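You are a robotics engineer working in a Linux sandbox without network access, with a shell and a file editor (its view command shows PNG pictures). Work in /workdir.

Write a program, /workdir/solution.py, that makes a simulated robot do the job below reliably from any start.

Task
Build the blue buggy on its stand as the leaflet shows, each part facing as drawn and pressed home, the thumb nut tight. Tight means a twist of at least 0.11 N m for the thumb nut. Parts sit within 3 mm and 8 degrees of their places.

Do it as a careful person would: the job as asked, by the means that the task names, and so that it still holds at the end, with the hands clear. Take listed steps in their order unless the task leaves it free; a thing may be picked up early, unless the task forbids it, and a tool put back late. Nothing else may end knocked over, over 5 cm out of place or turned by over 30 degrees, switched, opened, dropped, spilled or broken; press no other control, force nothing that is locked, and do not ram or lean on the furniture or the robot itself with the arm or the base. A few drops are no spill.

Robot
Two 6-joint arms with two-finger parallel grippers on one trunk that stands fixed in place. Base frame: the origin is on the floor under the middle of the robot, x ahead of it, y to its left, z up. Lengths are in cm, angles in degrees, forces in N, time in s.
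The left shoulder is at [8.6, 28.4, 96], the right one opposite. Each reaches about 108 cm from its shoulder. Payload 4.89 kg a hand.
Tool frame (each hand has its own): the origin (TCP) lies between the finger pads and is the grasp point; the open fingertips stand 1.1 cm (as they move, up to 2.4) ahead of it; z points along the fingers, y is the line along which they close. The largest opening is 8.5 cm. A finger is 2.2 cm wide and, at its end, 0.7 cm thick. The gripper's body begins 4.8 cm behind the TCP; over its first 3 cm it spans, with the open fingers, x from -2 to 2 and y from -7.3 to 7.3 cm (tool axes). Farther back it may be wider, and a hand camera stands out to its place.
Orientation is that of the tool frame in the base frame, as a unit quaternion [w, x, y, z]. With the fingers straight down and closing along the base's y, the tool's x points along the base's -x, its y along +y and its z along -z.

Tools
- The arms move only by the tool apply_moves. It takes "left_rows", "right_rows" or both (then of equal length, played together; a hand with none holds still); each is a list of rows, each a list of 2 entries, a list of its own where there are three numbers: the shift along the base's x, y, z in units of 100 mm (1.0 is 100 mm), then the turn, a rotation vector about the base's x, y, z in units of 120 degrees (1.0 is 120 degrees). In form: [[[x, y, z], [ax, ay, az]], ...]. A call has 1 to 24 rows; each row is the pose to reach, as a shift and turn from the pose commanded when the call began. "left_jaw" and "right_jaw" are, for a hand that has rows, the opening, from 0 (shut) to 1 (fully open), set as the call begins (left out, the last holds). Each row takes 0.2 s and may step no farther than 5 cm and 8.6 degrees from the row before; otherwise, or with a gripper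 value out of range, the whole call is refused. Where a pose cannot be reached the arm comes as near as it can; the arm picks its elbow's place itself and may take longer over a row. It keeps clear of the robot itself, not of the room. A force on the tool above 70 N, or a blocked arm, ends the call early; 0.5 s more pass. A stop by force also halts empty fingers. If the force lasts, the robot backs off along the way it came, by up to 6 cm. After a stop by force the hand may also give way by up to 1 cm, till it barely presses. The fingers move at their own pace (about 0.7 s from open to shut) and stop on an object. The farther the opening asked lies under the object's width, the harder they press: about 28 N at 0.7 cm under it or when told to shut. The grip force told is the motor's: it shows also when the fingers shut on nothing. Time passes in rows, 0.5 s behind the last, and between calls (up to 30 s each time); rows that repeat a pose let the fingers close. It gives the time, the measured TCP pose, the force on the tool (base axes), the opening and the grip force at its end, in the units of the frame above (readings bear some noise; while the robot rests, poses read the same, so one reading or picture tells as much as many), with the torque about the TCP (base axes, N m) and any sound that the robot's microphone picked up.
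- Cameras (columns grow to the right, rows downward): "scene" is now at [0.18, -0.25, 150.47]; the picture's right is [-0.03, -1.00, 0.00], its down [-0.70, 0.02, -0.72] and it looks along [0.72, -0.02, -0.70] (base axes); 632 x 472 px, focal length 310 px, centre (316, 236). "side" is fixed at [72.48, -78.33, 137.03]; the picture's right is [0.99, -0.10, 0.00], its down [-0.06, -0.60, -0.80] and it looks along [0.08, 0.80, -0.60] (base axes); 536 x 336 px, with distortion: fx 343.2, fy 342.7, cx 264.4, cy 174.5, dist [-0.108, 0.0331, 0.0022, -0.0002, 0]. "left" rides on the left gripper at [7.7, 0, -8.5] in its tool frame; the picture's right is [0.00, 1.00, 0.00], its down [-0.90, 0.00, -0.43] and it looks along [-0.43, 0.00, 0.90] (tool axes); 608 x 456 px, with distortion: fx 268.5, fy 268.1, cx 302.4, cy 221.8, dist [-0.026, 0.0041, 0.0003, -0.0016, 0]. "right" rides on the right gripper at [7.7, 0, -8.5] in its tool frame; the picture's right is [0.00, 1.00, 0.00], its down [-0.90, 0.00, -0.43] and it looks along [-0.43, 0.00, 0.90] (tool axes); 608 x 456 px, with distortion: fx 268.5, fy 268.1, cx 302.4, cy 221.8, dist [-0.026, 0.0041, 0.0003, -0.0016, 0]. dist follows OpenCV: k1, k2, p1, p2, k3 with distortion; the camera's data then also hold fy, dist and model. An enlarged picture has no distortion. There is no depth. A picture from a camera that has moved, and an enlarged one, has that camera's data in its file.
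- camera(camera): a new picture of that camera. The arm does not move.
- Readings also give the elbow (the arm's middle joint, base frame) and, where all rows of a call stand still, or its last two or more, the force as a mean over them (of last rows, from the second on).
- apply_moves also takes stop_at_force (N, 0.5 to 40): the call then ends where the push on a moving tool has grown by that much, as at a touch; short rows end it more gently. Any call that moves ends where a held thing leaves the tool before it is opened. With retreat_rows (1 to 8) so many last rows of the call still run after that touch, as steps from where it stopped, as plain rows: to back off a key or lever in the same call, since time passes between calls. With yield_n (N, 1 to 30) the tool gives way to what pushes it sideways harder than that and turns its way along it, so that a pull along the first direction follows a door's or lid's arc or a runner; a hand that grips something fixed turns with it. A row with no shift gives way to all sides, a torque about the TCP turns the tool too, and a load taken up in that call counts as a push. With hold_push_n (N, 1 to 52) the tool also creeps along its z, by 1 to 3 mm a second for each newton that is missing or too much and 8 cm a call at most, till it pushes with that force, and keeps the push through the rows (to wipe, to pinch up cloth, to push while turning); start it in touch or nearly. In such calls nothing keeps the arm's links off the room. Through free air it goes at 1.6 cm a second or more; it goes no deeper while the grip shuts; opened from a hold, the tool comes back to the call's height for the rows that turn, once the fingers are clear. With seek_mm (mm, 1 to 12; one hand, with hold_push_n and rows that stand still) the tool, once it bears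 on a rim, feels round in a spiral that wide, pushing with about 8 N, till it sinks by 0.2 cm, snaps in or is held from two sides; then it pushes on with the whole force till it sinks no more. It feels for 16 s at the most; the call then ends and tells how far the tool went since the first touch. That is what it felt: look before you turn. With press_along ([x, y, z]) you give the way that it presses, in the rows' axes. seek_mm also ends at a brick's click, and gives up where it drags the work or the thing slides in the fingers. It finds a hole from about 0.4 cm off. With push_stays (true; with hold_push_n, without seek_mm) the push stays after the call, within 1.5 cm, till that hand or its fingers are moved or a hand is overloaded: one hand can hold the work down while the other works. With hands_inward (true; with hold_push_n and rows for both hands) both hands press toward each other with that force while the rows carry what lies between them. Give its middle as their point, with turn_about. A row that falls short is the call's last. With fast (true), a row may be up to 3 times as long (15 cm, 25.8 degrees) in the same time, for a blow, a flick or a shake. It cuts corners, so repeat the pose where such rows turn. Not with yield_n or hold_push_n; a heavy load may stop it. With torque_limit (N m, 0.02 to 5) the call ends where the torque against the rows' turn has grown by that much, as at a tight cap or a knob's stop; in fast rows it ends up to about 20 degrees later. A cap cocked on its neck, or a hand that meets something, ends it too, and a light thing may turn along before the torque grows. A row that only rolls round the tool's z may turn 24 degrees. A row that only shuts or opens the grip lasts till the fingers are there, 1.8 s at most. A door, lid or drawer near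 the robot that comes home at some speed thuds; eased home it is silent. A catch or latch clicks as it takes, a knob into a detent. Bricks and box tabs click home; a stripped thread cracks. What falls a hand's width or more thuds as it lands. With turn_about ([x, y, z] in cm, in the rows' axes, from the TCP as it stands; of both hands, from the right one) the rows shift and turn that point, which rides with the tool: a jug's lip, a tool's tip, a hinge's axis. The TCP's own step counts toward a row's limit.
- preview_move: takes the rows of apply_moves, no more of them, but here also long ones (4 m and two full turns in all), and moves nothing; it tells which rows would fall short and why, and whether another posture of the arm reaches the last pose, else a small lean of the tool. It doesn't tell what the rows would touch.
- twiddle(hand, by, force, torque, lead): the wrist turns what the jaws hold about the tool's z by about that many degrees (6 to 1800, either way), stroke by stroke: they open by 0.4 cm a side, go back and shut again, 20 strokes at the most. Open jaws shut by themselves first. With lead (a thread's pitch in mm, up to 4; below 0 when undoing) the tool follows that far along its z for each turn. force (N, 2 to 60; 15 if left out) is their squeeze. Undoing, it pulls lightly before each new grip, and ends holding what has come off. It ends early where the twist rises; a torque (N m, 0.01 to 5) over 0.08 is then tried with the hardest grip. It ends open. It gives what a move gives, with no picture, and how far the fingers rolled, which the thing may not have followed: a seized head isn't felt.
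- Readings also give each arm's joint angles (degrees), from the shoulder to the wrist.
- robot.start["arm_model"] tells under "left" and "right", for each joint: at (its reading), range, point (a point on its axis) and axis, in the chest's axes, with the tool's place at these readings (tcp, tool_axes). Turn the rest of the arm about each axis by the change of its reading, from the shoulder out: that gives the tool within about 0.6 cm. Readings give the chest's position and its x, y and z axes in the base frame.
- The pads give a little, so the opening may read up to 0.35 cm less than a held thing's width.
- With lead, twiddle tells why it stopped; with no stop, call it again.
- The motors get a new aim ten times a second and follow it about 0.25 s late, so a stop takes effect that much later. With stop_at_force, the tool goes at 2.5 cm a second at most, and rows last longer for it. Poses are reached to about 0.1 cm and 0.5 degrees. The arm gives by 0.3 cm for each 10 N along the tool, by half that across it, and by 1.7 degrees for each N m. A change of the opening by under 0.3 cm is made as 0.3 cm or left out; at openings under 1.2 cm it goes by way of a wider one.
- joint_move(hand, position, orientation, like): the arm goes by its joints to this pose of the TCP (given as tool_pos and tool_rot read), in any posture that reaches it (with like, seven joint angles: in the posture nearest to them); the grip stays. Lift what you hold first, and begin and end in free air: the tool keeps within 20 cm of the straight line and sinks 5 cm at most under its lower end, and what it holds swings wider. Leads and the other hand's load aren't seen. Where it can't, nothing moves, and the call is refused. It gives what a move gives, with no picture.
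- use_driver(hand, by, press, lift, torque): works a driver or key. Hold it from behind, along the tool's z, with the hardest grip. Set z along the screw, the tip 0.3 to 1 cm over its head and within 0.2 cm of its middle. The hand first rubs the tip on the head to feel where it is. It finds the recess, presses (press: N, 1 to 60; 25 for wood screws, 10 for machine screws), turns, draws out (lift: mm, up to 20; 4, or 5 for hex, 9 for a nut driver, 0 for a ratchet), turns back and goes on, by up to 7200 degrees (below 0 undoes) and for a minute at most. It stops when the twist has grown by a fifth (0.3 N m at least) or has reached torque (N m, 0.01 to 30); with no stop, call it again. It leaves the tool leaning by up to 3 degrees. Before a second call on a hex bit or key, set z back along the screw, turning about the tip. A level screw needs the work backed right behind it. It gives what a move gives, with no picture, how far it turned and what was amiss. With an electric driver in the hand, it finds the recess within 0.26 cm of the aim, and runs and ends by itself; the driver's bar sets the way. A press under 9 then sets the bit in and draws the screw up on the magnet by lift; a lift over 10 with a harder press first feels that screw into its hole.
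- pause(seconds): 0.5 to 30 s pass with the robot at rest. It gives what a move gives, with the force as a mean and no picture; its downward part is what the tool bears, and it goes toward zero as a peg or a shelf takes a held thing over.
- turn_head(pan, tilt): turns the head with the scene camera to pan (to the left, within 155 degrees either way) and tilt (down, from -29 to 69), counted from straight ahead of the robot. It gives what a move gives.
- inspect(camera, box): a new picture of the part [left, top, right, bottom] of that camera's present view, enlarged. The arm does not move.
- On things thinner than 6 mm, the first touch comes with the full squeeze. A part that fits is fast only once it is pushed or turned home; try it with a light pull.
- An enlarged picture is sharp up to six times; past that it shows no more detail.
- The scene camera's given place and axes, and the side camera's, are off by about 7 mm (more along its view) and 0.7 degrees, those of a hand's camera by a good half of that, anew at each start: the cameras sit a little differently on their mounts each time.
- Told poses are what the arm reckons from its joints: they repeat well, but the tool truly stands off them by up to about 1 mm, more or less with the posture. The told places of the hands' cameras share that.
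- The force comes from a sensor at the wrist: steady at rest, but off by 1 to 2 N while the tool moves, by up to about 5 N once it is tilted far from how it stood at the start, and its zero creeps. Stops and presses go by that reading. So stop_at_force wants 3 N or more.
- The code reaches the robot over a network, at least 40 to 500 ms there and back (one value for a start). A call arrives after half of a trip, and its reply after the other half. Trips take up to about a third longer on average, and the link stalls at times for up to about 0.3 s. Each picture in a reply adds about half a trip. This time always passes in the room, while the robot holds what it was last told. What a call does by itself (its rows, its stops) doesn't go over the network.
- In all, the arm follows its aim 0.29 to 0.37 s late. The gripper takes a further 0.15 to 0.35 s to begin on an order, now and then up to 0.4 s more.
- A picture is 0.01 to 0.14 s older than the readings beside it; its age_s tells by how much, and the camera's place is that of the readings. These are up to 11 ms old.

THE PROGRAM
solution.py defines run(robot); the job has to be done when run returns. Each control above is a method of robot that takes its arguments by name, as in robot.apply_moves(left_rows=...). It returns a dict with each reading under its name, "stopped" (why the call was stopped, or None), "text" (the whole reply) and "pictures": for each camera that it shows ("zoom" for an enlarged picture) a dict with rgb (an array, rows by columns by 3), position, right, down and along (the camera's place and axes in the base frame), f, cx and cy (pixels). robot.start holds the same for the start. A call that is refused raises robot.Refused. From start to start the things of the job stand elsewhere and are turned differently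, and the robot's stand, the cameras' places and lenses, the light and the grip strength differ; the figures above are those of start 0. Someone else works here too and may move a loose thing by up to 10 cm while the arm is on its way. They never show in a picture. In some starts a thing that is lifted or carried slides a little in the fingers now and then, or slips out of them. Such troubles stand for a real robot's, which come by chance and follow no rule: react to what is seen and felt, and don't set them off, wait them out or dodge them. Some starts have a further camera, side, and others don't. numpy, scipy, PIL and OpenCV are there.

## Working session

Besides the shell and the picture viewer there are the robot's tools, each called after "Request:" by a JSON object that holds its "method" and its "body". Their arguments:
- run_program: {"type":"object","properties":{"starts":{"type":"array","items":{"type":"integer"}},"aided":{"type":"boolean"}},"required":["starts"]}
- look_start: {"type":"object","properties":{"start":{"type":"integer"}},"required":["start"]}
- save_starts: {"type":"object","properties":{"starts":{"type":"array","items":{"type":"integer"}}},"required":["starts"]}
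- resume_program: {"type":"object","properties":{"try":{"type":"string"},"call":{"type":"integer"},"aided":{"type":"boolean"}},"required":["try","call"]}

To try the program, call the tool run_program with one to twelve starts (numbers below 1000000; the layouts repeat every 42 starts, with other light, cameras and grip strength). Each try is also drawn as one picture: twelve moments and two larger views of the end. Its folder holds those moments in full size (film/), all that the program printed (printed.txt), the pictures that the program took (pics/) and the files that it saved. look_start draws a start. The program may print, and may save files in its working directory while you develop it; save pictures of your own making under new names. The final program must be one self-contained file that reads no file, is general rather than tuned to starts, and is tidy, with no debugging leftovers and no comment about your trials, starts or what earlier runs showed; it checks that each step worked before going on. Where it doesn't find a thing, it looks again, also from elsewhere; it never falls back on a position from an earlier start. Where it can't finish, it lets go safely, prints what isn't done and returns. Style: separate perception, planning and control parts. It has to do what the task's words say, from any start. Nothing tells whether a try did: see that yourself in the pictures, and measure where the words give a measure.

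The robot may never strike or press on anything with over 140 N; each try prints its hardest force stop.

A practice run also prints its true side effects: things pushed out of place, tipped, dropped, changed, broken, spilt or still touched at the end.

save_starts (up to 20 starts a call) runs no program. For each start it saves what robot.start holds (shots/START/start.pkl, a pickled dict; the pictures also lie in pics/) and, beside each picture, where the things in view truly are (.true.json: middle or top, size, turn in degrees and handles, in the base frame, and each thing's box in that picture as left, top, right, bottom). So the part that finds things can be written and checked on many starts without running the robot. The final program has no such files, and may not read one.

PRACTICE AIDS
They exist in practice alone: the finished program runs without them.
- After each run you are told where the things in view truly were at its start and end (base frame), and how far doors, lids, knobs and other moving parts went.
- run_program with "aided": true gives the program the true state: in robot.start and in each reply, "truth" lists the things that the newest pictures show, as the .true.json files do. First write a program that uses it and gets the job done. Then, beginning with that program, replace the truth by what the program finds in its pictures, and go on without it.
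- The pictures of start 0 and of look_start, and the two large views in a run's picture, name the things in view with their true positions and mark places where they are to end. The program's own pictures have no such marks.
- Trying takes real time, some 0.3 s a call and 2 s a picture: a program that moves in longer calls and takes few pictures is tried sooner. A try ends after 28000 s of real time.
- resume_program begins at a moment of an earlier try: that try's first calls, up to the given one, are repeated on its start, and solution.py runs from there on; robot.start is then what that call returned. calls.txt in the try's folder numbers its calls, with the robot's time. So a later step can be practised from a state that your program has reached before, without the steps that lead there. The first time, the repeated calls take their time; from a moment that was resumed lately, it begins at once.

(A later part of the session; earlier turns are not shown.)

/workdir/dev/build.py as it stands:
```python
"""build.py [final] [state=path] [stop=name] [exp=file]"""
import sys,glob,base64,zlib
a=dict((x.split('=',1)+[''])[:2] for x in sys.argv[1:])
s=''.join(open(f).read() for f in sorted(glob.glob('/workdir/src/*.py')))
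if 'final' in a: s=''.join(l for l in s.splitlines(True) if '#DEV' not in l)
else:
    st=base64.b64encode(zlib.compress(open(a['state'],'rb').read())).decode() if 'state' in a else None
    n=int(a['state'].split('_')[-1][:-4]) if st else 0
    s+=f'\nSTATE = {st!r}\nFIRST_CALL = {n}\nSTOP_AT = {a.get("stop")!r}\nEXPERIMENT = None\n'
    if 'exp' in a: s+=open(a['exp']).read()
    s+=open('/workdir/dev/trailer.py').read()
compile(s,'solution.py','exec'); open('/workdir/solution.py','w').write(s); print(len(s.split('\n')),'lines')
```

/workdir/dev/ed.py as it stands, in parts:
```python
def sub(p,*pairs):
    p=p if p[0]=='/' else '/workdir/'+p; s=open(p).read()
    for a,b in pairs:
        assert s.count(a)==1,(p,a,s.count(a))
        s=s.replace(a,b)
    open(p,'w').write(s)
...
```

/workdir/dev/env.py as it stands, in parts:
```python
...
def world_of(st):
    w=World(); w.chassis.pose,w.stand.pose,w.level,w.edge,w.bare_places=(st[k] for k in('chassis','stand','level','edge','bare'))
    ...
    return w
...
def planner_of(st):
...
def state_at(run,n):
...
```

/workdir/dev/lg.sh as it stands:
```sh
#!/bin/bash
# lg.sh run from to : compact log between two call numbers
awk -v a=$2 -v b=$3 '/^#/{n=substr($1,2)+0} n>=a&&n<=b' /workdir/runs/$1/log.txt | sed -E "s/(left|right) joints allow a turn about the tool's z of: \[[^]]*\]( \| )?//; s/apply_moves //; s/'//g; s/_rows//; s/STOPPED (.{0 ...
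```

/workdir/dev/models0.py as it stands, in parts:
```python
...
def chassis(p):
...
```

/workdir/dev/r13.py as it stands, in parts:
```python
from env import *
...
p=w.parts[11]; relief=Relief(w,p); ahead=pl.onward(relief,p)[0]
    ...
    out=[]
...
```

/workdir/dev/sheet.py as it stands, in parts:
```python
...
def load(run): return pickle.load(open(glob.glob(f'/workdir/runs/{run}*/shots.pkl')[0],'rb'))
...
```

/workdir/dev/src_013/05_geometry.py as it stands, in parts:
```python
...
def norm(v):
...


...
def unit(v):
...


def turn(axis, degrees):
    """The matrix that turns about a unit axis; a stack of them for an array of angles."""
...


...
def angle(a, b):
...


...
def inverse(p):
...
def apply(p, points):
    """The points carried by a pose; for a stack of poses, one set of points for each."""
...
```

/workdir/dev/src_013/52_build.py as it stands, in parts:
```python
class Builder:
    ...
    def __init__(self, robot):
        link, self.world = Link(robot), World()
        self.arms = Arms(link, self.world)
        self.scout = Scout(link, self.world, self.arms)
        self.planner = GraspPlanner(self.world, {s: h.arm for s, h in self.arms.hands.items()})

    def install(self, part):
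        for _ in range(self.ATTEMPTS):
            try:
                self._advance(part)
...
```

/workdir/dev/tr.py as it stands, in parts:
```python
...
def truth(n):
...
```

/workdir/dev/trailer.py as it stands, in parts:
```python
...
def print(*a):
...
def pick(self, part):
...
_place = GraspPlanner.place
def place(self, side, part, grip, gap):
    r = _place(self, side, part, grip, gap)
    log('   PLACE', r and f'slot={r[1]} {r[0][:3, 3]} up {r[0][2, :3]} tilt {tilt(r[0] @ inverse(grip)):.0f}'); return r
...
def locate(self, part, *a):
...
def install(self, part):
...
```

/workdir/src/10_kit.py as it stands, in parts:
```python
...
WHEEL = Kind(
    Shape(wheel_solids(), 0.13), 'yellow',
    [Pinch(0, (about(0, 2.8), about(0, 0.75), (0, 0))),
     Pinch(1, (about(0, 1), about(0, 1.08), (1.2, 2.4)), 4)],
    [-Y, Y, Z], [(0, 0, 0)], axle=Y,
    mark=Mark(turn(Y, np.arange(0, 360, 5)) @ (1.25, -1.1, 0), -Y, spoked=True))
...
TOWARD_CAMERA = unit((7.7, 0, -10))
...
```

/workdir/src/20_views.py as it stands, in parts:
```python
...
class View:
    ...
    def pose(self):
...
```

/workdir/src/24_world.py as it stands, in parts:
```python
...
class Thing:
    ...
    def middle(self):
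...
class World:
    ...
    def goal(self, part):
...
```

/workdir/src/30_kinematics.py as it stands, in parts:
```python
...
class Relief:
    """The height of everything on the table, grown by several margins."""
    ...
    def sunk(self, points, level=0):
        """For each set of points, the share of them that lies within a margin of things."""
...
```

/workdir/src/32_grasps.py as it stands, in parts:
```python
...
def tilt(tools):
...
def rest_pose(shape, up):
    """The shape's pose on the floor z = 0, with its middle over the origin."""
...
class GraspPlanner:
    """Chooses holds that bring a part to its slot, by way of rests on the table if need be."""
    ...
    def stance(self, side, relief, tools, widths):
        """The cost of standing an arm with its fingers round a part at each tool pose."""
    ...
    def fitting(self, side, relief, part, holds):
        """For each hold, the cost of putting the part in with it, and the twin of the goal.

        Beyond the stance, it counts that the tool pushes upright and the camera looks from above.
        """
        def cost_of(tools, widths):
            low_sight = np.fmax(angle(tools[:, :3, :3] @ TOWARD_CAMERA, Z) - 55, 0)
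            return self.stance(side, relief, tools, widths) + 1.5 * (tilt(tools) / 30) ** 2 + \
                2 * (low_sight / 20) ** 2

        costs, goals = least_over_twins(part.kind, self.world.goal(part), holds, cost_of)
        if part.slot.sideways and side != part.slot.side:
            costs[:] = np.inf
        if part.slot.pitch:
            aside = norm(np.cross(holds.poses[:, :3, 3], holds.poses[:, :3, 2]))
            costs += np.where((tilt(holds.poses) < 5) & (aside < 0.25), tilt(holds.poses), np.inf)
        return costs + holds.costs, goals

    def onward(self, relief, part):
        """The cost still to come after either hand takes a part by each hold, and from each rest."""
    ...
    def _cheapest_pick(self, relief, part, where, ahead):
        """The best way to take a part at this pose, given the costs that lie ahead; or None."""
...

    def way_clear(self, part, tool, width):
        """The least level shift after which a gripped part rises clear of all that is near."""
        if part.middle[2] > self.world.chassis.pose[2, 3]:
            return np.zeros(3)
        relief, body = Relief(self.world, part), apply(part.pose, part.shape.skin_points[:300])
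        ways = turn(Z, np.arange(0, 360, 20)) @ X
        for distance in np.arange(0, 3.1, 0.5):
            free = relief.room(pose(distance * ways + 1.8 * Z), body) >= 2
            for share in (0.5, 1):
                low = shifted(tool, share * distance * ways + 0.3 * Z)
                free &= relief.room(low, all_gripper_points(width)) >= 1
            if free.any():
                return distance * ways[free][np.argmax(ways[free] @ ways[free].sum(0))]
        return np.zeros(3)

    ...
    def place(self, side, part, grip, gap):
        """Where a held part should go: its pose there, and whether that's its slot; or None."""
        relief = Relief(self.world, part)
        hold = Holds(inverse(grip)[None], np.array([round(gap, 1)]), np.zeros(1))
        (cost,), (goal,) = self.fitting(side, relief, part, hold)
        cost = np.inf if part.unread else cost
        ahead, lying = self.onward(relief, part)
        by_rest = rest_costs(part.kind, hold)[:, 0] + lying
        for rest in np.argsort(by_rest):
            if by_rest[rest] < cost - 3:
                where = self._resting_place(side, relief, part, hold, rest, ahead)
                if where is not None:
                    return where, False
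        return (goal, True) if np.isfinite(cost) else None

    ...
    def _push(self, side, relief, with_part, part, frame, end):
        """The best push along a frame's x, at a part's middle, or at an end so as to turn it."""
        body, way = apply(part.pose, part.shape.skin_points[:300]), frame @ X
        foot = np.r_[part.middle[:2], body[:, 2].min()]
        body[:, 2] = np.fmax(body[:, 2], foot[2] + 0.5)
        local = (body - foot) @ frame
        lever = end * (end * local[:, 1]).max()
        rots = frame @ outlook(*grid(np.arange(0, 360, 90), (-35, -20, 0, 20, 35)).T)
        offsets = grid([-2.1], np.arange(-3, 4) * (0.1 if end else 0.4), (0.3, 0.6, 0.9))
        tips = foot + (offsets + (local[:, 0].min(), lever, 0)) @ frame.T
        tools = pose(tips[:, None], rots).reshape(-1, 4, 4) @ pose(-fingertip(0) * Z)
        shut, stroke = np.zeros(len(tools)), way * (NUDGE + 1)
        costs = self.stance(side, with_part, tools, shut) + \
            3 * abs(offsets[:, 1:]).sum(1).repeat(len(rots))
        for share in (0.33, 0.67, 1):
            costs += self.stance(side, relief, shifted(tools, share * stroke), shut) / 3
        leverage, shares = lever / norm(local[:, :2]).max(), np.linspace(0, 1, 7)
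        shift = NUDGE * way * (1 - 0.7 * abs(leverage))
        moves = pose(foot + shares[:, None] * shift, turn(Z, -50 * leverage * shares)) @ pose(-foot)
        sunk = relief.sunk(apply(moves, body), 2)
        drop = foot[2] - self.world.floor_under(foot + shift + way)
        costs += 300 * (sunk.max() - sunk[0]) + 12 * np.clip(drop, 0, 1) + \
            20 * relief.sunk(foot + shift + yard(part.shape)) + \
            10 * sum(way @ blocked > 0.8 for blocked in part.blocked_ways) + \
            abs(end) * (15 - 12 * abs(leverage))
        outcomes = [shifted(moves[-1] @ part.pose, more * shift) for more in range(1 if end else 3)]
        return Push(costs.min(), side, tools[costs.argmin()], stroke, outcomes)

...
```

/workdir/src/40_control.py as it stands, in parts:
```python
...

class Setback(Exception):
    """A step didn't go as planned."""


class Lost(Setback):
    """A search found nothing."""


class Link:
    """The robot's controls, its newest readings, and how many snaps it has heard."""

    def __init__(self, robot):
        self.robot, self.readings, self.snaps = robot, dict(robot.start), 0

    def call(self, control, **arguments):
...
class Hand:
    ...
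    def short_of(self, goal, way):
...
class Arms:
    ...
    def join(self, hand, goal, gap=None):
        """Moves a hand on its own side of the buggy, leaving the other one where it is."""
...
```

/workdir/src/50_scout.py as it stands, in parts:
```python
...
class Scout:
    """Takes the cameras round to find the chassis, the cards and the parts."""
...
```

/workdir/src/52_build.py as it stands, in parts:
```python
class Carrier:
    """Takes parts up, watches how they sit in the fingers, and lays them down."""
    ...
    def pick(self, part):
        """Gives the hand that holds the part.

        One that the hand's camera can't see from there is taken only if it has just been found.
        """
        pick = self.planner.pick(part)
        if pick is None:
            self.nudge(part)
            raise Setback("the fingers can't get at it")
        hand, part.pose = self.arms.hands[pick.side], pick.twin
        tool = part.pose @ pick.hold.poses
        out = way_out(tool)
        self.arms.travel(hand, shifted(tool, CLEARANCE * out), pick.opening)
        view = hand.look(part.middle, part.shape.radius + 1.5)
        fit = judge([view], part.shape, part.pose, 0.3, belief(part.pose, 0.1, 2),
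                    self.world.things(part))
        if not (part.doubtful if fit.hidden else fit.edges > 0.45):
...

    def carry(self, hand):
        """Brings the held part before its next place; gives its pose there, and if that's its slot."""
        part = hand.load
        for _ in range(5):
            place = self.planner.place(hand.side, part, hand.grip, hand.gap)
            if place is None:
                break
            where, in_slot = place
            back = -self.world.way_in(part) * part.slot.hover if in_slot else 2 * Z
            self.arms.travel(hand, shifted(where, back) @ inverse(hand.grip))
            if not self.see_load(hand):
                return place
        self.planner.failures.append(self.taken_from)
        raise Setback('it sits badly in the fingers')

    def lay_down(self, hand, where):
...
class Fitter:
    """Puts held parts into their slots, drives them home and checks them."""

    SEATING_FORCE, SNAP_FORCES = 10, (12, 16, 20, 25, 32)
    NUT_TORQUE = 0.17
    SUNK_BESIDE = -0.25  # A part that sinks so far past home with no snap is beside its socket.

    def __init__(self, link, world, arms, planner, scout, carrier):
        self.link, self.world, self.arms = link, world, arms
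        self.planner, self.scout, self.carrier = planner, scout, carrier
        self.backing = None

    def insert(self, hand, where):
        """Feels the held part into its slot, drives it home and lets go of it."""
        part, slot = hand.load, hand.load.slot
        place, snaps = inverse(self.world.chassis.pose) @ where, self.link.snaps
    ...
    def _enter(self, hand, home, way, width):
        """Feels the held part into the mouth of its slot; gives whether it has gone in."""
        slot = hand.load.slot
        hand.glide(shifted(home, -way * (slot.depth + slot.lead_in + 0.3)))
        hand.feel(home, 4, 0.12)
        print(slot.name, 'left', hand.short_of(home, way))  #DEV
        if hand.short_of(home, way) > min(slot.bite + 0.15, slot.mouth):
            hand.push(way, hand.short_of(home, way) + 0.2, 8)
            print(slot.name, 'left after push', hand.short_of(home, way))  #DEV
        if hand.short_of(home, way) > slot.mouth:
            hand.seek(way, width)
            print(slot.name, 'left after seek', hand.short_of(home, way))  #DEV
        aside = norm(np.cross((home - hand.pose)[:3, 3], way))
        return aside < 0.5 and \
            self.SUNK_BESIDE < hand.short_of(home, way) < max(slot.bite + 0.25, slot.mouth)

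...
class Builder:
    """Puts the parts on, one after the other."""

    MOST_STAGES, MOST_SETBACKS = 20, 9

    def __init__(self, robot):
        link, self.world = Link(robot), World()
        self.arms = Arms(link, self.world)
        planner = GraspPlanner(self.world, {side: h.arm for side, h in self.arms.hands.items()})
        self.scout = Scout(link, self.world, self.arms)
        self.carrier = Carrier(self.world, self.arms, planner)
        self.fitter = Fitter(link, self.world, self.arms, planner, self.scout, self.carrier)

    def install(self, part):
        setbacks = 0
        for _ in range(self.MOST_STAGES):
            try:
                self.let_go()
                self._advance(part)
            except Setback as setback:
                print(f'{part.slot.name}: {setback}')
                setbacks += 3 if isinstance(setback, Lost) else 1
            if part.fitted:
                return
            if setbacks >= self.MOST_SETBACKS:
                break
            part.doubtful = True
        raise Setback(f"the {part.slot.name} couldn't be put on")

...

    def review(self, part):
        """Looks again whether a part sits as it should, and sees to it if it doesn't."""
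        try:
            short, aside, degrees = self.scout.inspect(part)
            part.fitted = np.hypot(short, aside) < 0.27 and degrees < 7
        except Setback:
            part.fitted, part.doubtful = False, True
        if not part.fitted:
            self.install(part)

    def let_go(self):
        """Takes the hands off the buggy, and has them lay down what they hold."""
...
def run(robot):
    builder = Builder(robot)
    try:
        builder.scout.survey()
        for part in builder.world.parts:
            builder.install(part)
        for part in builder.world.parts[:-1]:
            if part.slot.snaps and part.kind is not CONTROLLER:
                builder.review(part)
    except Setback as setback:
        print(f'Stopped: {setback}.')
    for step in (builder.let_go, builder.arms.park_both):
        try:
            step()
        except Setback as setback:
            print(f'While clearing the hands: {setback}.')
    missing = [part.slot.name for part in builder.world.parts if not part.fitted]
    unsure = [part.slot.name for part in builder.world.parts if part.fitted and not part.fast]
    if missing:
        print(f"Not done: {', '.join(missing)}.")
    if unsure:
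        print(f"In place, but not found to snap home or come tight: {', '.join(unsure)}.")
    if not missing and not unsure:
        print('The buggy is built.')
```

```bash
cd /workdir/dev && cat > r15.py <<'E'
from tr import *
for n in range(28):
    T=truth(n); ch=next(t for t in T if 'chassis' in t['name'])['centre']; out=[]
    for t in T:
        nm=t.get('name'); p=t.get('centre')
        if p and any(k in nm for k in('lamp','sensor','receiver','nut','shield','battery')) and 'clamp' not in nm and abs(p[1]-ch[1])<13:
            out.append(f"{nm.split()[-1][:4]}({p[0]-ch[0]:.1f},{p[1]-ch[1]:.1f},{p[2]:.1f})")
    print(n,' '.join(out))
E
python3 r15.py; timeout 500 python3 r13.py
```

```text
0 lamp(-10.1,-11.3,75.3) sens(1.2,10.7,75.3)
1 lamp(13.0,12.0,74.8)
2 lamp(-4.6,-7.0,75.3) sens(5.1,-0.6,75.3)
3 nut(12.9,-9.9,74.8)
4 lamp(11.2,9.7,75.3) sens(-1.3,-4.4,76.6)
5 pack(-4.4,-9.1,75.4)
6 lamp(-14.8,-3.3,74.7) sens(-2.3,-6.2,75.8)
7 lamp(-7.4,11.1,75.3) nut(-3.9,-8.1,75.1) sens(6.7,9.8,75.3)
8 lamp(-9.2,12.2,75.3) lamp(-9.5,-8.2,74.9)
9 lamp(10.2,9.3,75.0) sens(-2.3,-2.0,75.7)
10 lamp(7.5,12.2,74.7) sens(-2.9,-8.4,75.3)
11 lamp(-7.2,-6.8,75.3) sens(6.8,-0.1,75.3)
12 lamp(10.0,11.4,75.3) nut(-0.3,-9.2,74.8)
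13 lamp(12.9,-6.9,74.9) sens(0.7,-1.1,75.3)
14 lamp(-8.7,10.8,74.7) lamp(-10.4,-12.7,74.7) nut(12.1,-9.4,74.8) sens(0.5,12.0,75.3)
15 lamp(-12.4,7.6,74.9) sens(-1.5,-4.5,76.6)
16 lamp(-12.1,-8.8,75.0) sens(-3.2,-8.6,75.3)
17 lamp(-6.7,10.2,74.7) sens(0.9,-7.5,75.3)
18 nut(-12.0,-10.4,74.7) sens(6.3,9.7,74.8)
19 lamp(13.0,-5.8,74.7) sens(-2.1,-6.7,75.7)
20 lamp(-12.9,-8.9,74.7) sens(-1.1,-4.5,76.6)
21 
22 lamp(12.8,5.1,74.7) sens(3.9,-10.8,74.7)
23 lamp(-1.5,12.7,74.7) sens(4.5,-8.5,75.3)
24 lamp(-6.4,10.2,74.7)
15152 [ 81.73 -20.48  74.06]
 70  -7.6  23   26    --  34L  30L  17    9   10     .    .   8    8   19   30L  32L  39L  32   26  1s
 73  -7.6  23    --   --  39L  32L  37L  19   12     .    .   9   16   39L  32L  37L   --   --  26  1s
 76  -7.6  25   28    --   --  34L  35L  45L  12     .    .   8    --   --  34L  35L  45L   --  29  2s
 76  -8.3  23   24   33   42L  32L  32L  15   15    9    9   14    --  42L  32L  32L  31   32   25  2s
 76    -9    .    .    .  29   29     .    .    .    .    .    .    .    .    .  35L  30     .    . 3s
 79  -7.8   --   --   --  40L   --   --   --   8    8   12    --   --  40L   --   --   --  32   25  3s
 79  -8.7  28    --   --  32L  34L   --  15   16   10   10   15    --  32L  34L  45L  30   23   23  4s
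 83  -8.5  24    --   --   --   --   --   --   --  11    8   15    --   --   --   --   --   --   -- 4s
 87  -8.3  29     .  26    --   --  38L  37L   --  13    9    8     .  29    --  38L  37L   --   -- 4s
 90    -8  24   23   23   22   25   30L  33L  16    8    8   11   23   23   23   24   30   33L  27  5s
 97    20   9    8    8    8    8    8    8   16   30L  24   23   23   23   23   23   23   23   30L 5s
100   -20  30L  30L   8    8    8    8    8    8    8   30L  30L  24   23   23   23   23   23   24  6s
 93     0  34L  38L   --  29   22   23   30    --  38L  34L  38L  31   27   24   24   27   31   38L 6sTraceback (most recent call last):
  File "/workdir/dev/r15.py", line 3, in <module>
    T=truth(n); ch=next(t for t in T if 'chassis' in t['name'])['centre']; out=[]
                   ~~~~^^^^^^^^^^^^^^^^^^^^^^^^^^^^^^^^^^^^^^^^
StopIteration
```

```bash
cd /workdir/dev && python3 -c "
from tr import *
for t in truth(2): print(t.get('name'),t.get('centre'),t.get('size'))
"
```

```text
gear motor [89.2, 30.3, 75.7] [2.2, 6.4, 3.2]
gear motor [90.9, -20.9, 75.7] [2.2, 6.4, 3.2]
motor clamp [74.2, 27.6, 75.8] [9.4, 2.0, 0.8]
buggy wheel [89.6, 19.9, 77.4] [5.6, 5.6, 2.2]
head lamp [77.9, 17.3, 75.3] [1.6, 1.7, 2.8]
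buggy wheel [91.0, -10.5, 77.4] [5.6, 5.6, 2.2]
head lamp [83.5, -8.0, 75.3] [1.6, 1.7, 2.8]
thumb nut [79.4, -9.4, 75.3] [2.4, 2.4, 1.5]
orange battery pack [96.7, -15.5, 75.4] [5.6, 1.9, 2.8]
kit controller [81.6, 29.3, 76.2] [5.8, 4.2, 1.0]
driver shield [82.7, -31.0, 75.1] [5.2, 4.2, 2.1]
distance sensor [87.6, 23.7, 75.3] [4.5, 1.5, 3.0]
plug-in receiver [75.1, -31.3, 74.7] [2.6, 1.4, 2.4]
chassis parts card [82.5, 24.3, 75.1] [20.0, 23.0, 2.2]
```

```bash
cd /workdir/dev && cat > r15.py <<'E'
from env import *
seen=set()
for d in sorted(glob.glob('/workdir/runs/0[12]*'),reverse=True):
    n=int(d.split('start')[-1])%42 if 'start' in d and d.split('start')[-1].isdigit() else None
    fs=sorted(glob.glob(d+'/state_*.pkl'),key=lambda f:int(f.split('_')[-1][:-4]))
    if n is None or n in seen or len(fs)<10: continue
    seen.add(n); st=pickle.load(open(fs[0],'rb')); w=world_of(st); out=[]
    for p in w.parts:
        if p.slot.holder is None and p.pose is not None:
            q=apply(inverse(w.chassis.pose),p.middle)
            if abs(q[1])<11.5: out.append(f'{p.slot.name.split()[-1]}({q[0]:.1f},{q[1]:.1f},{q[2]+4.7:.1f})')
    print(n,os.path.basename(d),' '.join(out))
E
python3 r15.py | sort -n
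```

```text
0 021_start42 sensor(1.2,10.7,1.3) lamp(-10.1,-11.3,1.3)
1 021_start43 
2 019_start2 
3 021_start45 nut(12.9,-9.9,0.8)
4 019_start4 lamp(-3.2,-8.5,0.7)
5 019_start5 pack(-4.4,-9.1,1.4)
6 019_start6 nut(7.3,-10.1,1.1) lamp(12.4,-9.9,0.8)
7 021_start49 nut(-3.9,-8.1,1.1) sensor(6.8,9.8,1.2) lamp(-7.4,11.1,1.2)
8 021_start50 lamp(-9.5,-8.2,0.9)
9 020_start9 nut(-6.2,-11.2,1.3) pack(2.5,-10.5,1.6)
10 019_start10 nut(11.2,-9.4,1.0) sensor(-2.3,10.7,1.3) lamp(-5.9,-9.5,1.1)
11 021_start53 pack(10.6,-9.7,1.5) lamp(-9.4,-8.0,0.6)
12 019_start12 nut(-0.2,-9.2,0.8) lamp(9.9,11.4,1.3)
13 019_start13 pack(-4.6,-9.3,1.4)
14 019_start14 nut(12.1,-9.4,0.9) lamp(-8.7,10.8,0.7)
15 020_start15 nut(11.6,-10.4,1.4)
16 021_start16 sensor(-2.0,10.5,1.2) lamp(-10.9,10.3,0.9)
17 020_start17 nut(-12.3,-9.6,0.8)
18 020_start18 nut(-12.1,-10.4,0.8) sensor(6.3,9.8,0.8)
19 021_start61 lamp(-1.9,-8.8,0.7)
20 021_start20 lamp(-0.4,-8.7,0.6) lamp(-11.7,9.8,0.6)
21 020_start21 
22 021_start22 pack(7.5,-11.1,1.6) sensor(4.7,9.2,0.7)
23 020_start23 sensor(5.1,11.4,1.3)
24 020_start24 lamp(-6.4,10.2,0.6)
25 020_start25 pack(13.6,-11.2,1.4) lamp(8.7,10.1,0.9)
26 021_start26 
27 021_start27 lamp(-12.4,9.2,1.3)
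```

```bash
cd /workdir/dev && cat > r16.py <<'E'
from env import *
st=state_at('021_start61',482)['state']; w,pl=planner_of(st)
print(w.chassis.pose[:3,3], w.cards['right'].pose[:3,3]); t0=time.time()
for built in (11,0):
  for i,p in enumerate(w.parts[:11]):
      p.fitted=i<built; p.pose=w.goal(p) if i<built else None
  p=w.parts[11]; relief=Relief(w,p); ahead=pl.onward(relief,p)[0]
  print('built',built)
  for x,y in ((74,-8.2),(76,-8.3),(78,-8.3),(80,-8.3),(80,-9),(83,-8.2),(83,-9),(85,-8.5),(87,-8.3)):
    out=[]
    for h in range(0,360,20):
        T=pose(np.array([x,y,w.level]),turn(Z,h))@rest_pose(p.shape,unit((0,-.98,.19)))
        if relief.sunk(apply(T,p.shape.skin_points[:300])+0.1*Z)>0.03 and x!=83: out.append('   .'); continue
        k=pl._cheapest_pick(relief,p,T,ahead); out.append('  --' if k is None else f'{k.cost:3.0f}'+('L' if k.hold.widths>2.5 else ' '))
    print(f'{x:3} {y:5}',*out,f'{time.time()-t0:.0f}s',flush=True)
E
timeout 500 python3 r16.py
```

```text
[78.38 -0.04 78.76] [ 81.73 -20.48  74.06]
built 11
 74  -8.2  22   25    --  42L  30L  30L  15   15   10    9   14   16   29   30L  30L   --  29   24  1s
 76  -8.3  23   24   33   42L  32L  32L  15   15    9    9   14    --  42L  32L  32L  31   32   25  2s
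 78  -8.3  25   25    --  35L  35L  29   21   13    9    8   11    --  35L  35L   --   --  26   25  2s
 80  -8.3    .   --   --  34L  39L   --  15     .   8    9    --   --  34L  39L    .    .    .    . 3s
 80    -9    .   --   --  35L  33L  42L  15     .    .    .  16    --  35L  33L  40L   --  29   22  3s
 83  -8.2  29    --   --   --   --   --   --   --   --   9    --   --   --   --   --   --   --   -- 4s
 83    -9  24    --   --   --  39L  39L   --   --  11    9   15    --   --  39L  39L   --   --   -- 4s
 85  -8.5    .    .    .    .   --  40L   --    .    .    .    .    .   --   --  41L    .    .    . 4s
 87  -8.3  29     .  26    --   --  38L  37L   --  13    9    8     .  29    --  38L  37L   --   -- 5s
built 0
 74  -8.2  22   25    --  42L  30L  30L  15   15   10    9   14   16   17   30L  30L   --  29   24  6s
 76  -8.3  22   23   25   42L  32L  30L  15   15    9    9   14   16   17   32L  30L  31   32   25  7s
 78  -8.3  22   23   25   35L  30L  29   21   13    9    8   11   16   18   30L  30L  35L  26   23  8s
 80  -8.3  22   23   25   32L  30L  29   15   10    8    8    9   15   32L  30L  30L  29   25   23  9s
 80    -9    .  23   25   29   30L  30L  15     .    .    .  16   16   20   30L  30L  29   24   22  10s
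 83  -8.2  22   23   26   34L  30L  29   12    8    8    8    8   13   34L  29   30L  32   26   23  11s
 83    -9  18   22   24   29   30L  17   15   16   10    9   14   18   25   30L  30L  26   23   22  12s
 85  -8.5  22   23   25   30L  28   30L  11    9    8    8    8   16   30   29   30L  27   23   23  13s
 87  -8.3  22   23   26   32L  30L  30L   9    8    8    8    8   17   29   30L  30L  30   25   23  13s
```

```bash
cd /workdir && dev/lg.sh 021_start61 470 640 210 | grep -E "find_near|PICK|stop_at_force: [45]\}|PRINT|==" | cut -c1-170 | head -70; cat dev/r14.py
```

```text
#472 1268.4 {right: 8, stop_at_force: 4} -> [71.03, -0.15, 83.59] F[-1.5, -0.7, 2.7] gap 4.48 STOPPED stopped in row 6 (right hand): force
PRINT distance sensor left 0.63
PRINT distance sensor left after push 0.61
PRINT distance sensor left after seek 0.29
PRINT distance sensor force 12 True left 0.02
===== install right lamp from call 482 real 1984
   PICK right lamp None
#484 1319.9 {right: 9, stop_at_force: 5} -> [77.1, -12.27, 77.4] F[-0.7, -0.1, 0.6] gap 0.0  
#485 1323.7 {right: 14, stop_at_force: 4} -> [77.75, -8.84, 77.4] F[-0.4, -0.6, 0.9] gap 0.0  
PRINT right lamp: the fingers cant get at it
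== locate right lamp
   FIT find_near lamp [490, 493] e0.77 p0.35 n601 [76.3  -7.82 74.71] up [ 0.   -0.98  0.2 ] [-0.54  0.4  -0.01  0.12 -0.04 14.92]
   PICK right lamp None
#498 1360.5 {right: 9, stop_at_force: 5} -> [72.52, -7.99, 77.31] F[-0.3, 0.6, 0.5] gap 0.0  
#499 1363.4 {right: 14, stop_at_force: 4} -> [74.22, -8.6, 77.32] F[-0.4, -0.2, 1.3] gap 0.0 STOPPED stopped in row 10 (right hand): force
PRINT right lamp: the fingers cant get at it
== locate right lamp
   FIT find_near lamp [504, 507] e0.74 p0.42 n480 [76.81 -7.87 74.75] up [ 0.   -0.98  0.2 ] [ 0.13  0.16  0.04 -0.16 -0.04 -1.95]
   PICK right lamp None
#511 1397.0 {right: 9, stop_at_force: 5} -> [80.33, -9.45, 77.21] F[-0.2, 0.0, 0.7] gap 0.0  
#512 1400.8 {right: 14, stop_at_force: 4} -> [76.91, -9.48, 77.33] F[1.0, -0.1, 1.1] gap 0.0  
PRINT right lamp: the fingers cant get at it
== locate right lamp
   FIT find_near lamp [517, 520] e0.76 p0.37 n532 [76.13 -7.8  74.75] up [ 0.   -0.98  0.2 ] [ 1.69  0.1   0.   -0.04  0.21 -3.32]
   PICK right lamp None
#523 1431.1 {right: 9, stop_at_force: 5} -> [79.71, -9.4, 77.28] F[-0.2, -0.1, 0.6] gap 0.0  
#524 1435.2 {right: 14, stop_at_force: 4} -> [76.35, -9.49, 77.36] F[0.4, -0.1, 1.7] gap 0.0 STOPPED stopped in row 14 (right hand): force
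PRINT right lamp: the fingers cant get at it
== locate right lamp
   FIT find_near lamp [529, 532] e0.76 p0.38 n585 [75.64 -7.78 74.74] up [ 0.01 -0.98  0.2 ] [ 1.78  0.05 -0.02  0.55  0.15 -3.88]
   PICK right lamp None
#535 1465.0 {right: 9, stop_at_force: 5} -> [79.17, -9.54, 76.93] F[-0.7, -0.3, -0.1] gap 0.0  
#536 1468.8 {right: 14, stop_at_force: 4} -> [75.69, -9.61, 77.01] F[0.9, -0.5, 2.0] gap 0.0  
PRINT right lamp: the fingers cant get at it
== locate right lamp
   FIT find_near lamp [541, 544] e0.78 p0.46 n572 [74.91 -7.75 74.72] up [ 0.   -0.98  0.2 ] [ 1.7   0.03 -0.02 -0.49 -0.19  0.4 ]
   PICK right lamp None
#548 1503.7 {right: 9, stop_at_force: 5} -> [78.43, -8.58, 77.26] F[0.0, -0.3, 0.1] gap 0.0  
#549 1507.5 {right: 14, stop_at_force: 4} -> [75.48, -8.59, 77.27] F[-0.7, 0.3, 0.1] gap 0.0 STOPPED stopped in row 14 (right hand): force
PRINT right lamp: the fingers cant get at it
== locate right lamp
   FIT find_near lamp [554, 557] e0.76 p0.37 n588 [73.95 -7.69 74.74] up [ 0.   -0.98  0.2 ] [ 1.02  0.08  0.02 -0.04  0.04 -1.39]
   PICK right lamp None
#560 1538.2 {right: 9, stop_at_force: 5} -> [77.42, -9.03, 76.94] F[-0.8, -0.8, 0.2] gap 0.0  
#561 1542.1 {right: 14, stop_at_force: 4} -> [73.95, -9.08, 76.93] F[0.2, -0.6, -0.1] gap 0.0  
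PRINT right lamp: the fingers cant get at it
== locate right lamp
   FIT find_near lamp [566, 569] e0.79 p0.49 n585 [72.69 -7.82 74.69] up [ 0.01 -0.98  0.2 ] [  1.16  -0.03  -0.05   0.39  -0.01 -10.  ]
   PICK right lamp None
#572 1573.0 {right: 9, stop_at_force: 5} -> [76.25, -8.67, 77.2] F[-0.1, -0.8, 0.3] gap 0.0  
#573 1576.8 {right: 14, stop_at_force: 4} -> [72.69, -8.73, 77.17] F[-0.3, 0.2, -1.1] gap 0.0  
PRINT right lamp: the fingers cant get at it
== locate right lamp
   FIT find_near lamp [578, 581] e0.70 p0.50 n572 [71.42 -7.78 74.75] up [-0.   -0.98  0.2 ] [ 1.11  0.12  0.06 -0.55  0.37 -8.21]
   PICK right lamp None
#584 1607.2 {right: 9, stop_at_force: 5} -> [75.02, -8.6, 77.25] F[-1.3, -0.4, 0.6] gap 0.0  
#585 1611.5 {right: 14, stop_at_force: 4} -> [71.49, -8.68, 77.29] F[-0.2, -0.2, -0.4] gap 0.0 STOPPED stopped in row 14 (right hand): force
PRINT right lamp: the fingers cant get at it
PRINT GAVE UP the right lamp couldnt be put on
===== install left lamp from call 587 real 2347
   PICK left lamp left cost 35.4 hold 1.1 w 1.73 open 3.2 tilt 4 at [ 0.04 -2.15  0.26]
#593 1628.9 {left: 6, stop_at_force: 5} -> [92.6, 15.48, 77.0] F[0.7, -0.6, 0.5] gap 3.24  
== locate left lamp
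   FIT find_near lamp [607, 610] e0.77 p0.58 n585 [ 76.15 -18.    75.34] up [ 0.   -0.98  0.2 ] [ 0.21 -0.13 -0.06  5.53  9.97  0.33]
   PICK left lamp right cost 16.8 hold 3.5 w 1.73 open 3.2 tilt 34 at [ 0.04 -1.58  2.01]
#614 1677.0 {right: 6, stop_at_force: 5} -> [74.15, -16.81, 77.4] F[0.4, 1.0, 0.5] gap 3.2  
#625 1697.0 {right: 10, stop_at_force: 4} -> [69.86, 2.22, 83.63] F[0.3, -0.6, 1.7] gap 1.72 STOPPED stopped in row 8 (right hand): force
PRINT left lamp left 0.61
PRINT left lamp left after push 0.39
PRINT left lamp force 12 True left 0.09
from env import *
run,idx,n='020_start22',12,573
V,F=looks(run); st=state_at(run,n)['state']; w,pl=planner_of(st); p=w.parts[idx]; p.pose=[T for ns,s,l,T in F if n in ns and l=='find_near'][0]
relief, with_part = Relief(w, p), Relief(w); ahead=pl.onward(relief,p)[0]
P=[(h,e,pl._push('left',relief,with_part,p,turn(Z,h),e)) for h in range(0,360,20) for e in (-1,0,1)]
for h,e,q in sorted(P,key=lambda x:x[2].cost)[:22]:
    print(h,e,f'{q.cost:.1f} tilt {tilt(q.tool):.0f}',[ (k:=pl._cheapest_pick(relief,p,o,ahead)) and round(k.cost) for o in q.outcomes], round(apart(q.outcomes[0],p.pose)[1]))
```

```bash
cd /workdir && ls runs/021_start26 runs/021_start26/film | head -50; grep -E "MISFIT (right|left) motor|MISFIT thumb" runs/021_start26/log.txt runs/020_start17/log.txt runs/020_start21/log.txt runs/021_start27/log.txt | cut -c1-170
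```

```text
runs/021_start26:
calls.txt
film
film.png
log.txt
looks.pkl
pics
printed.txt
solution.py
state_123.pkl
state_148.pkl
state_171.pkl
state_195.pkl
state_229.pkl
state_261.pkl
state_290.pkl
state_316.pkl
state_364.pkl
state_436.pkl
state_489.pkl
state_540.pkl
state_98.pkl

runs/021_start26/film:
00_0s.png
01_45s.png
02_90s.png
03_152s.png
04_221s.png
05_348s.png
06_567s.png
07_871s.png
08_1020s.png
09_1259s.png
10_1474s.png
11_1731s.png
runs/021_start26/log.txt:   MISFIT right motor [-0.12  0.06  0.28] [-0.05  0.03 -0.13  0.12  0.18 -0.18]
runs/021_start26/log.txt:   MISFIT right motor [-0.03  0.02  0.26] [-0.01  0.02 -0.02  0.25 -0.05 -0.04]
runs/021_start26/log.txt:   MISFIT left motor [0.03 0.05 0.39] [ 0.01 -0.05  0.05 -0.03 -0.39 -0.02]
runs/021_start26/log.txt:   MISFIT left motor [-0.    0.05  0.71] [ 0.05 -0.03 -0.02  0.68  0.18  0.04]
runs/021_start26/log.txt:   MISFIT thumb nut [-0.02  0.03  0.61] [ 0.02  0.02 -0.02 -0.61 -0.05 -0.  ]
runs/020_start17/log.txt:   MISFIT right motor [0.   0.08 0.26] [ 0.07 -0.04  0.   -0.26  0.02 -0.05]
runs/020_start17/log.txt:   MISFIT right motor [-0.03  0.05  0.85] [ 0.04 -0.02 -0.01  0.82 -0.19  0.13]
runs/020_start17/log.txt:   MISFIT left motor [-0.02  0.03  0.15] [ 0.02 -0.02 -0.02 -0.13  0.    0.08]
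runs/020_start17/log.txt:   MISFIT left motor [-0.02  0.04  0.11] [ 0.02 -0.04 -0.02 -0.11 -0.03 -0.01]
runs/020_start17/log.txt:   MISFIT thumb nut [-0.05  0.04  0.61] [ 0.03  0.02 -0.05 -0.37  0.49  0.  ]
runs/020_start21/log.txt:   MISFIT right motor [0.   0.01 0.31] [ 0.01 -0.    0.01 -0.07 -0.28  0.13]
runs/020_start21/log.txt:   MISFIT right motor [-0.02  0.04  0.45] [ 0.04 -0.01 -0.    0.35 -0.28 -0.03]
runs/020_start21/log.txt:   MISFIT left motor [-0.    0.07  0.28] [ 0.04 -0.04  0.   -0.06 -0.05  0.26]
runs/020_start21/log.txt:   MISFIT left motor [-0.03  0.04  0.53] [ 0.02 -0.02 -0.02  0.01 -0.33  0.41]
runs/020_start21/log.txt:   MISFIT thumb nut [-0.03  0.01  0.68] [ 0.01 -0.   -0.03  0.11 -0.67  0.  ]
runs/021_start27/log.txt:   MISFIT right motor [-0.02  0.07  0.15] [ 0.07 -0.04 -0.03  0.05  0.11 -0.09]
runs/021_start27/log.txt:   MISFIT right motor [-0.01  0.05  0.94] [ 0.04 -0.03  0.01  0.93 -0.14  0.  ]
runs/021_start27/log.txt:   MISFIT left motor [-0.03  0.07  0.27] [ 0.07 -0.04 -0.03 -0.03  0.1  -0.25]
runs/021_start27/log.txt:   MISFIT left motor [-0.01  0.04  0.91] [ 0.04 -0.01 -0.01  0.84 -0.31  0.19]
runs/021_start27/log.txt:   MISFIT thumb nut [-0.02  0.01  0.45] [-0.01  0.   -0.02 -0.44 -0.11 -0.  ]
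```

```bash
cd /workdir/dev && cat ed.py | head -30 && cat > e40.py <<'E'
from ed import *
sub(G,
("""        Beyond the stance, it counts that the tool pushes upright and the camera looks from above.
        \"\"\"
        def cost_of(tools, widths):
            low_sight = np.fmax(angle(tools[:, :3, :3] @ TOWARD_CAMERA, Z) - 55, 0)
            return self.stance(side, relief, tools, widths) + 1.5 * (tilt(tools) / 30) ** 2 + \\
                2 * (low_sight / 20) ** 2
""",
"""        Beyond the stance, it counts that the tool pushes upright and the camera looks down aslant.
        \"\"\"
        def cost_of(tools, widths):
            bad_sight = np.fmax(abs(angle(tools[:, :3, :3] @ TOWARD_CAMERA, Z) - 40) - 15, 0)
            return self.stance(side, relief, tools, widths) + 1.5 * (tilt(tools) / 30) ** 2 + \\
                2 * (bad_sight / 20) ** 2
"""),
("""    def way_clear(self, part, tool, width):""",
"""    def hemmed_in(self, part, by):
        \"\"\"Whether a loose part would be much harder to take once another one is in its slot.\"\"\"
        goal, lying = self.world.goal(by), by.pose
        if part.pose is None or norm((part.middle - goal[:3, 3])[:2]) > by.shape.radius + 6:
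            return False
        now, by.pose = self.pick(part), goal
        later, by.pose = self.pick(part), lying
        return later is None or now is not None and later.cost > now.cost + 4

    def way_clear(self, part, tool, width):"""),
("""    def place(self, side, part, grip, gap):""","""    def place(self, side, part, grip, gap, due):"""),
("""        cost = np.inf if part.unread else cost""","""        cost = cost if due and not part.unread else np.inf"""),
("""        foot = np.r_[part.middle[:2], body[:, 2].min()]""","""        foot = np.r_[body[:, :2].mean(0), body[:, 2].min()]"""),
("""            3 * abs(offsets[:, 1:]).sum(1).repeat(len(rots))""","""            (abs(offsets) @ (0, 3, 10)).repeat(len(rots))"""),
)
sub(C,
("""class Setback(Exception):
    \"\"\"A step didn't go as planned.\"\"\"


class Lost(Setback):
    \"\"\"A search found nothing.\"\"\"
""",
"""class Setback(Exception):
    \"\"\"A step didn't go as planned; its weight counts toward giving a part up.\"\"\"
    weight = 1


class Lost(Setback):
    \"\"\"A search found nothing.\"\"\"
    weight = 3


class Cramped(Setback):
    \"\"\"The fingers have no room round a part.\"\"\"
    weight = 0.5
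"""))
sub(B,
("""            raise Setback("the fingers can't get at it")""","""            raise Cramped("the fingers can't get at it")"""),
("""    def carry(self, hand):
        \"\"\"Brings the held part before its next place; gives its pose there, and if that's its slot.\"\"\"
""","""    def carry(self, hand, due=True):
        \"\"\"Brings the held part before its next place; gives its pose there, and if that's its slot.

        A part that isn't due yet goes to a rest on the table.
        \"\"\"
"""),
("hand.grip, hand.gap)\n            if place is None","hand.grip, hand.gap, due)\n            if place is None"),
("""        if hand.short_of(home, way) > min(slot.bite + 0.15, slot.mouth):""",
"""        if hand.short_of(home, way) > slot.depth + slot.lead_in + self.MET_EARLY:
            return False
        if hand.short_of(home, way) > min(slot.bite + 0.15, slot.mouth):"""),
("""    SUNK_BESIDE = -0.25  # A part that sinks so far past home with no snap is beside its socket.
""","""    SUNK_BESIDE = -0.25  # A part that sinks so far past home with no snap is beside its socket.
    MET_EARLY = 0.25  # A touch so far before the socket's rim is with something else.
"""),
("MOST_STAGES, MOST_SETBACKS = 20, 9","MOST_STAGES, MOST_SETBACKS = 30, 10"),
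("setbacks += 3 if isinstance(setback, Lost) else 1","setbacks += setback.weight"),
("""    def review(self, part):""",
"""    def make_room(self, wheel):
        \"\"\"Moves away the loose parts that a wheel would keep the fingers from.\"\"\"
        for part in self.world.parts:
            for _ in range(4 if part.slot.holder is None and not part.fitted else 0):
                try:
                    self.let_go()
                    if part.doubtful:
                        self.scout.locate(part)
                    if not self.planner.hemmed_in(part, wheel):
                        break
                    hand = self.carrier.pick(part)
                    self.carrier.lay_down(hand, self.carrier.carry(hand, due=False)[0])
                except Setback as setback:
                    print(f'{part.slot.name}: {setback}')
                part.doubtful = True

    def review(self, part):"""),
("""        planner = GraspPlanner(self.world, {side: h.arm for side, h in self.arms.hands.items()})
        self.scout = Scout(link, self.world, self.arms)
        self.carrier = Carrier(self.world, self.arms, planner)
        self.fitter = Fitter(link, self.world, self.arms, planner, self.scout, self.carrier)
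""","""        self.planner = GraspPlanner(self.world, {s: h.arm for s, h in self.arms.hands.items()})
        self.scout = Scout(link, self.world, self.arms)
        self.carrier = Carrier(self.world, self.arms, self.planner)
        self.fitter = Fitter(link, self.world, self.arms, self.planner, self.scout, self.carrier)
"""),
("""        for part in builder.world.parts:
            builder.install(part)
""","""        for part in builder.world.parts:
            if part.kind is WHEEL:
                builder.make_room(part)
            builder.install(part)
"""),
)
sub('/workdir/dev/trailer.py',("def place(self, side, part, grip, gap):\n    r = _place(self, side, part, grip, gap)","def place(self, side, part, grip, gap, due):\n    r = _place(self, side, part, grip, gap, due)"))
E
python3 e40.py; grep -n "doubtful" ../src/*.py
```

```text
def sub(p,*pairs):
    p=p if p[0]=='/' else '/workdir/'+p; s=open(p).read()
    for a,b in pairs:
        assert s.count(a)==1,(p,a,s.count(a))
        s=s.replace(a,b)
    open(p,'w').write(s)
def between(p,a,b,new):
    p=p if p[0]=='/' else '/workdir/'+p; s=open(p).read(); i=s.index(a); j=s.index(b,i) if b else len(s)
    open(p,'w').write(s[:i]+new+s[j:])
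K,V,F,W,N,G,R,C,S,B=(f'src/{n}.py' for n in '10_kit 20_views 22_search 24_world 30_kinematics 32_grasps 34_routes 40_control 50_scout 52_build'.split()); GEO='src/05_geometry.py'
../src/24_world.py:13:    doubtful: bool = False
../src/50_scout.py:158:                chassis.doubtful = False
../src/50_scout.py:168:            world.chassis.doubtful = True
../src/52_build.py:26:        if not (part.doubtful if fit.hidden else fit.edges > 0.45):
../src/52_build.py:195:                world.chassis.doubtful = True
../src/52_build.py:326:            part.doubtful = True
../src/52_build.py:331:        if self.world.chassis.doubtful:
../src/52_build.py:333:        if part.doubtful or part.pose is None:
../src/52_build.py:351:                    if part.doubtful:
../src/52_build.py:359:                part.doubtful = True
../src/52_build.py:367:            part.fitted, part.doubtful = False, True
```

```bash
cd /workdir/dev && cat > e41.py <<'E'
from ed import *
sub(G,("""        now, by.pose = self.pick(part), goal
        later, by.pose = self.pick(part), lying
""","""        open_relief, by.pose = Relief(self.world, part), goal
        shut_relief, by.pose = Relief(self.world, part), lying
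        ahead = self.onward(shut_relief, part)[0]
        now, later = (self._cheapest_pick(relief, part, part.pose, ahead)
                      for relief in (open_relief, shut_relief))
"""))
E
python3 e41.py; cat > r17.py <<'E'
from env import *
seen=set()
for d in sorted(glob.glob('/workdir/runs/0[12]*'),reverse=True):
    n=int(d.split('start')[-1])%42 if 'start' in d and d.split('start')[-1].isdigit() else None
    fs=sorted(glob.glob(d+'/state_*.pkl'),key=lambda f:int(f.split('_')[-1][:-4]))
    if n is None or n in seen or len(fs)<10: continue
    seen.add(n); out=[]; t0=time.time()
    for k in (4,5):
        w,pl=planner_of(pickle.load(open(fs[k],'rb')))
        out+=[(w.parts[k].slot.name,p.slot.name) for p in w.parts if p.slot.holder is None and not p.fitted and pl.hemmed_in(p,w.parts[k])]
    print(n,out,f'{time.time()-t0:.0f}s',flush=True)
E
timeout 550 python3 r17.py | sort -n
```

```text
0 [] 1s
1 [] 0s
2 [] 1s
3 [] 0s
4 [] 1s
5 [] 0s
6 [('right wheel', 'right lamp')] 1s
7 [] 1s
8 [] 1s
9 [] 1s
10 [] 1s
11 [] 1s
12 [] 1s
13 [] 0s
14 [] 1s
15 [] 1s
16 [] 2s
17 [] 1s
18 [] 1s
19 [] 1s
20 [] 1s
21 [] 0s
22 [] 1s
23 [] 1s
24 [] 0s
25 [] 2s
26 [] 0s
27 [] 0s
```

```bash
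cd /workdir && python3 dev/build.py
```

```text
2967 lines
```

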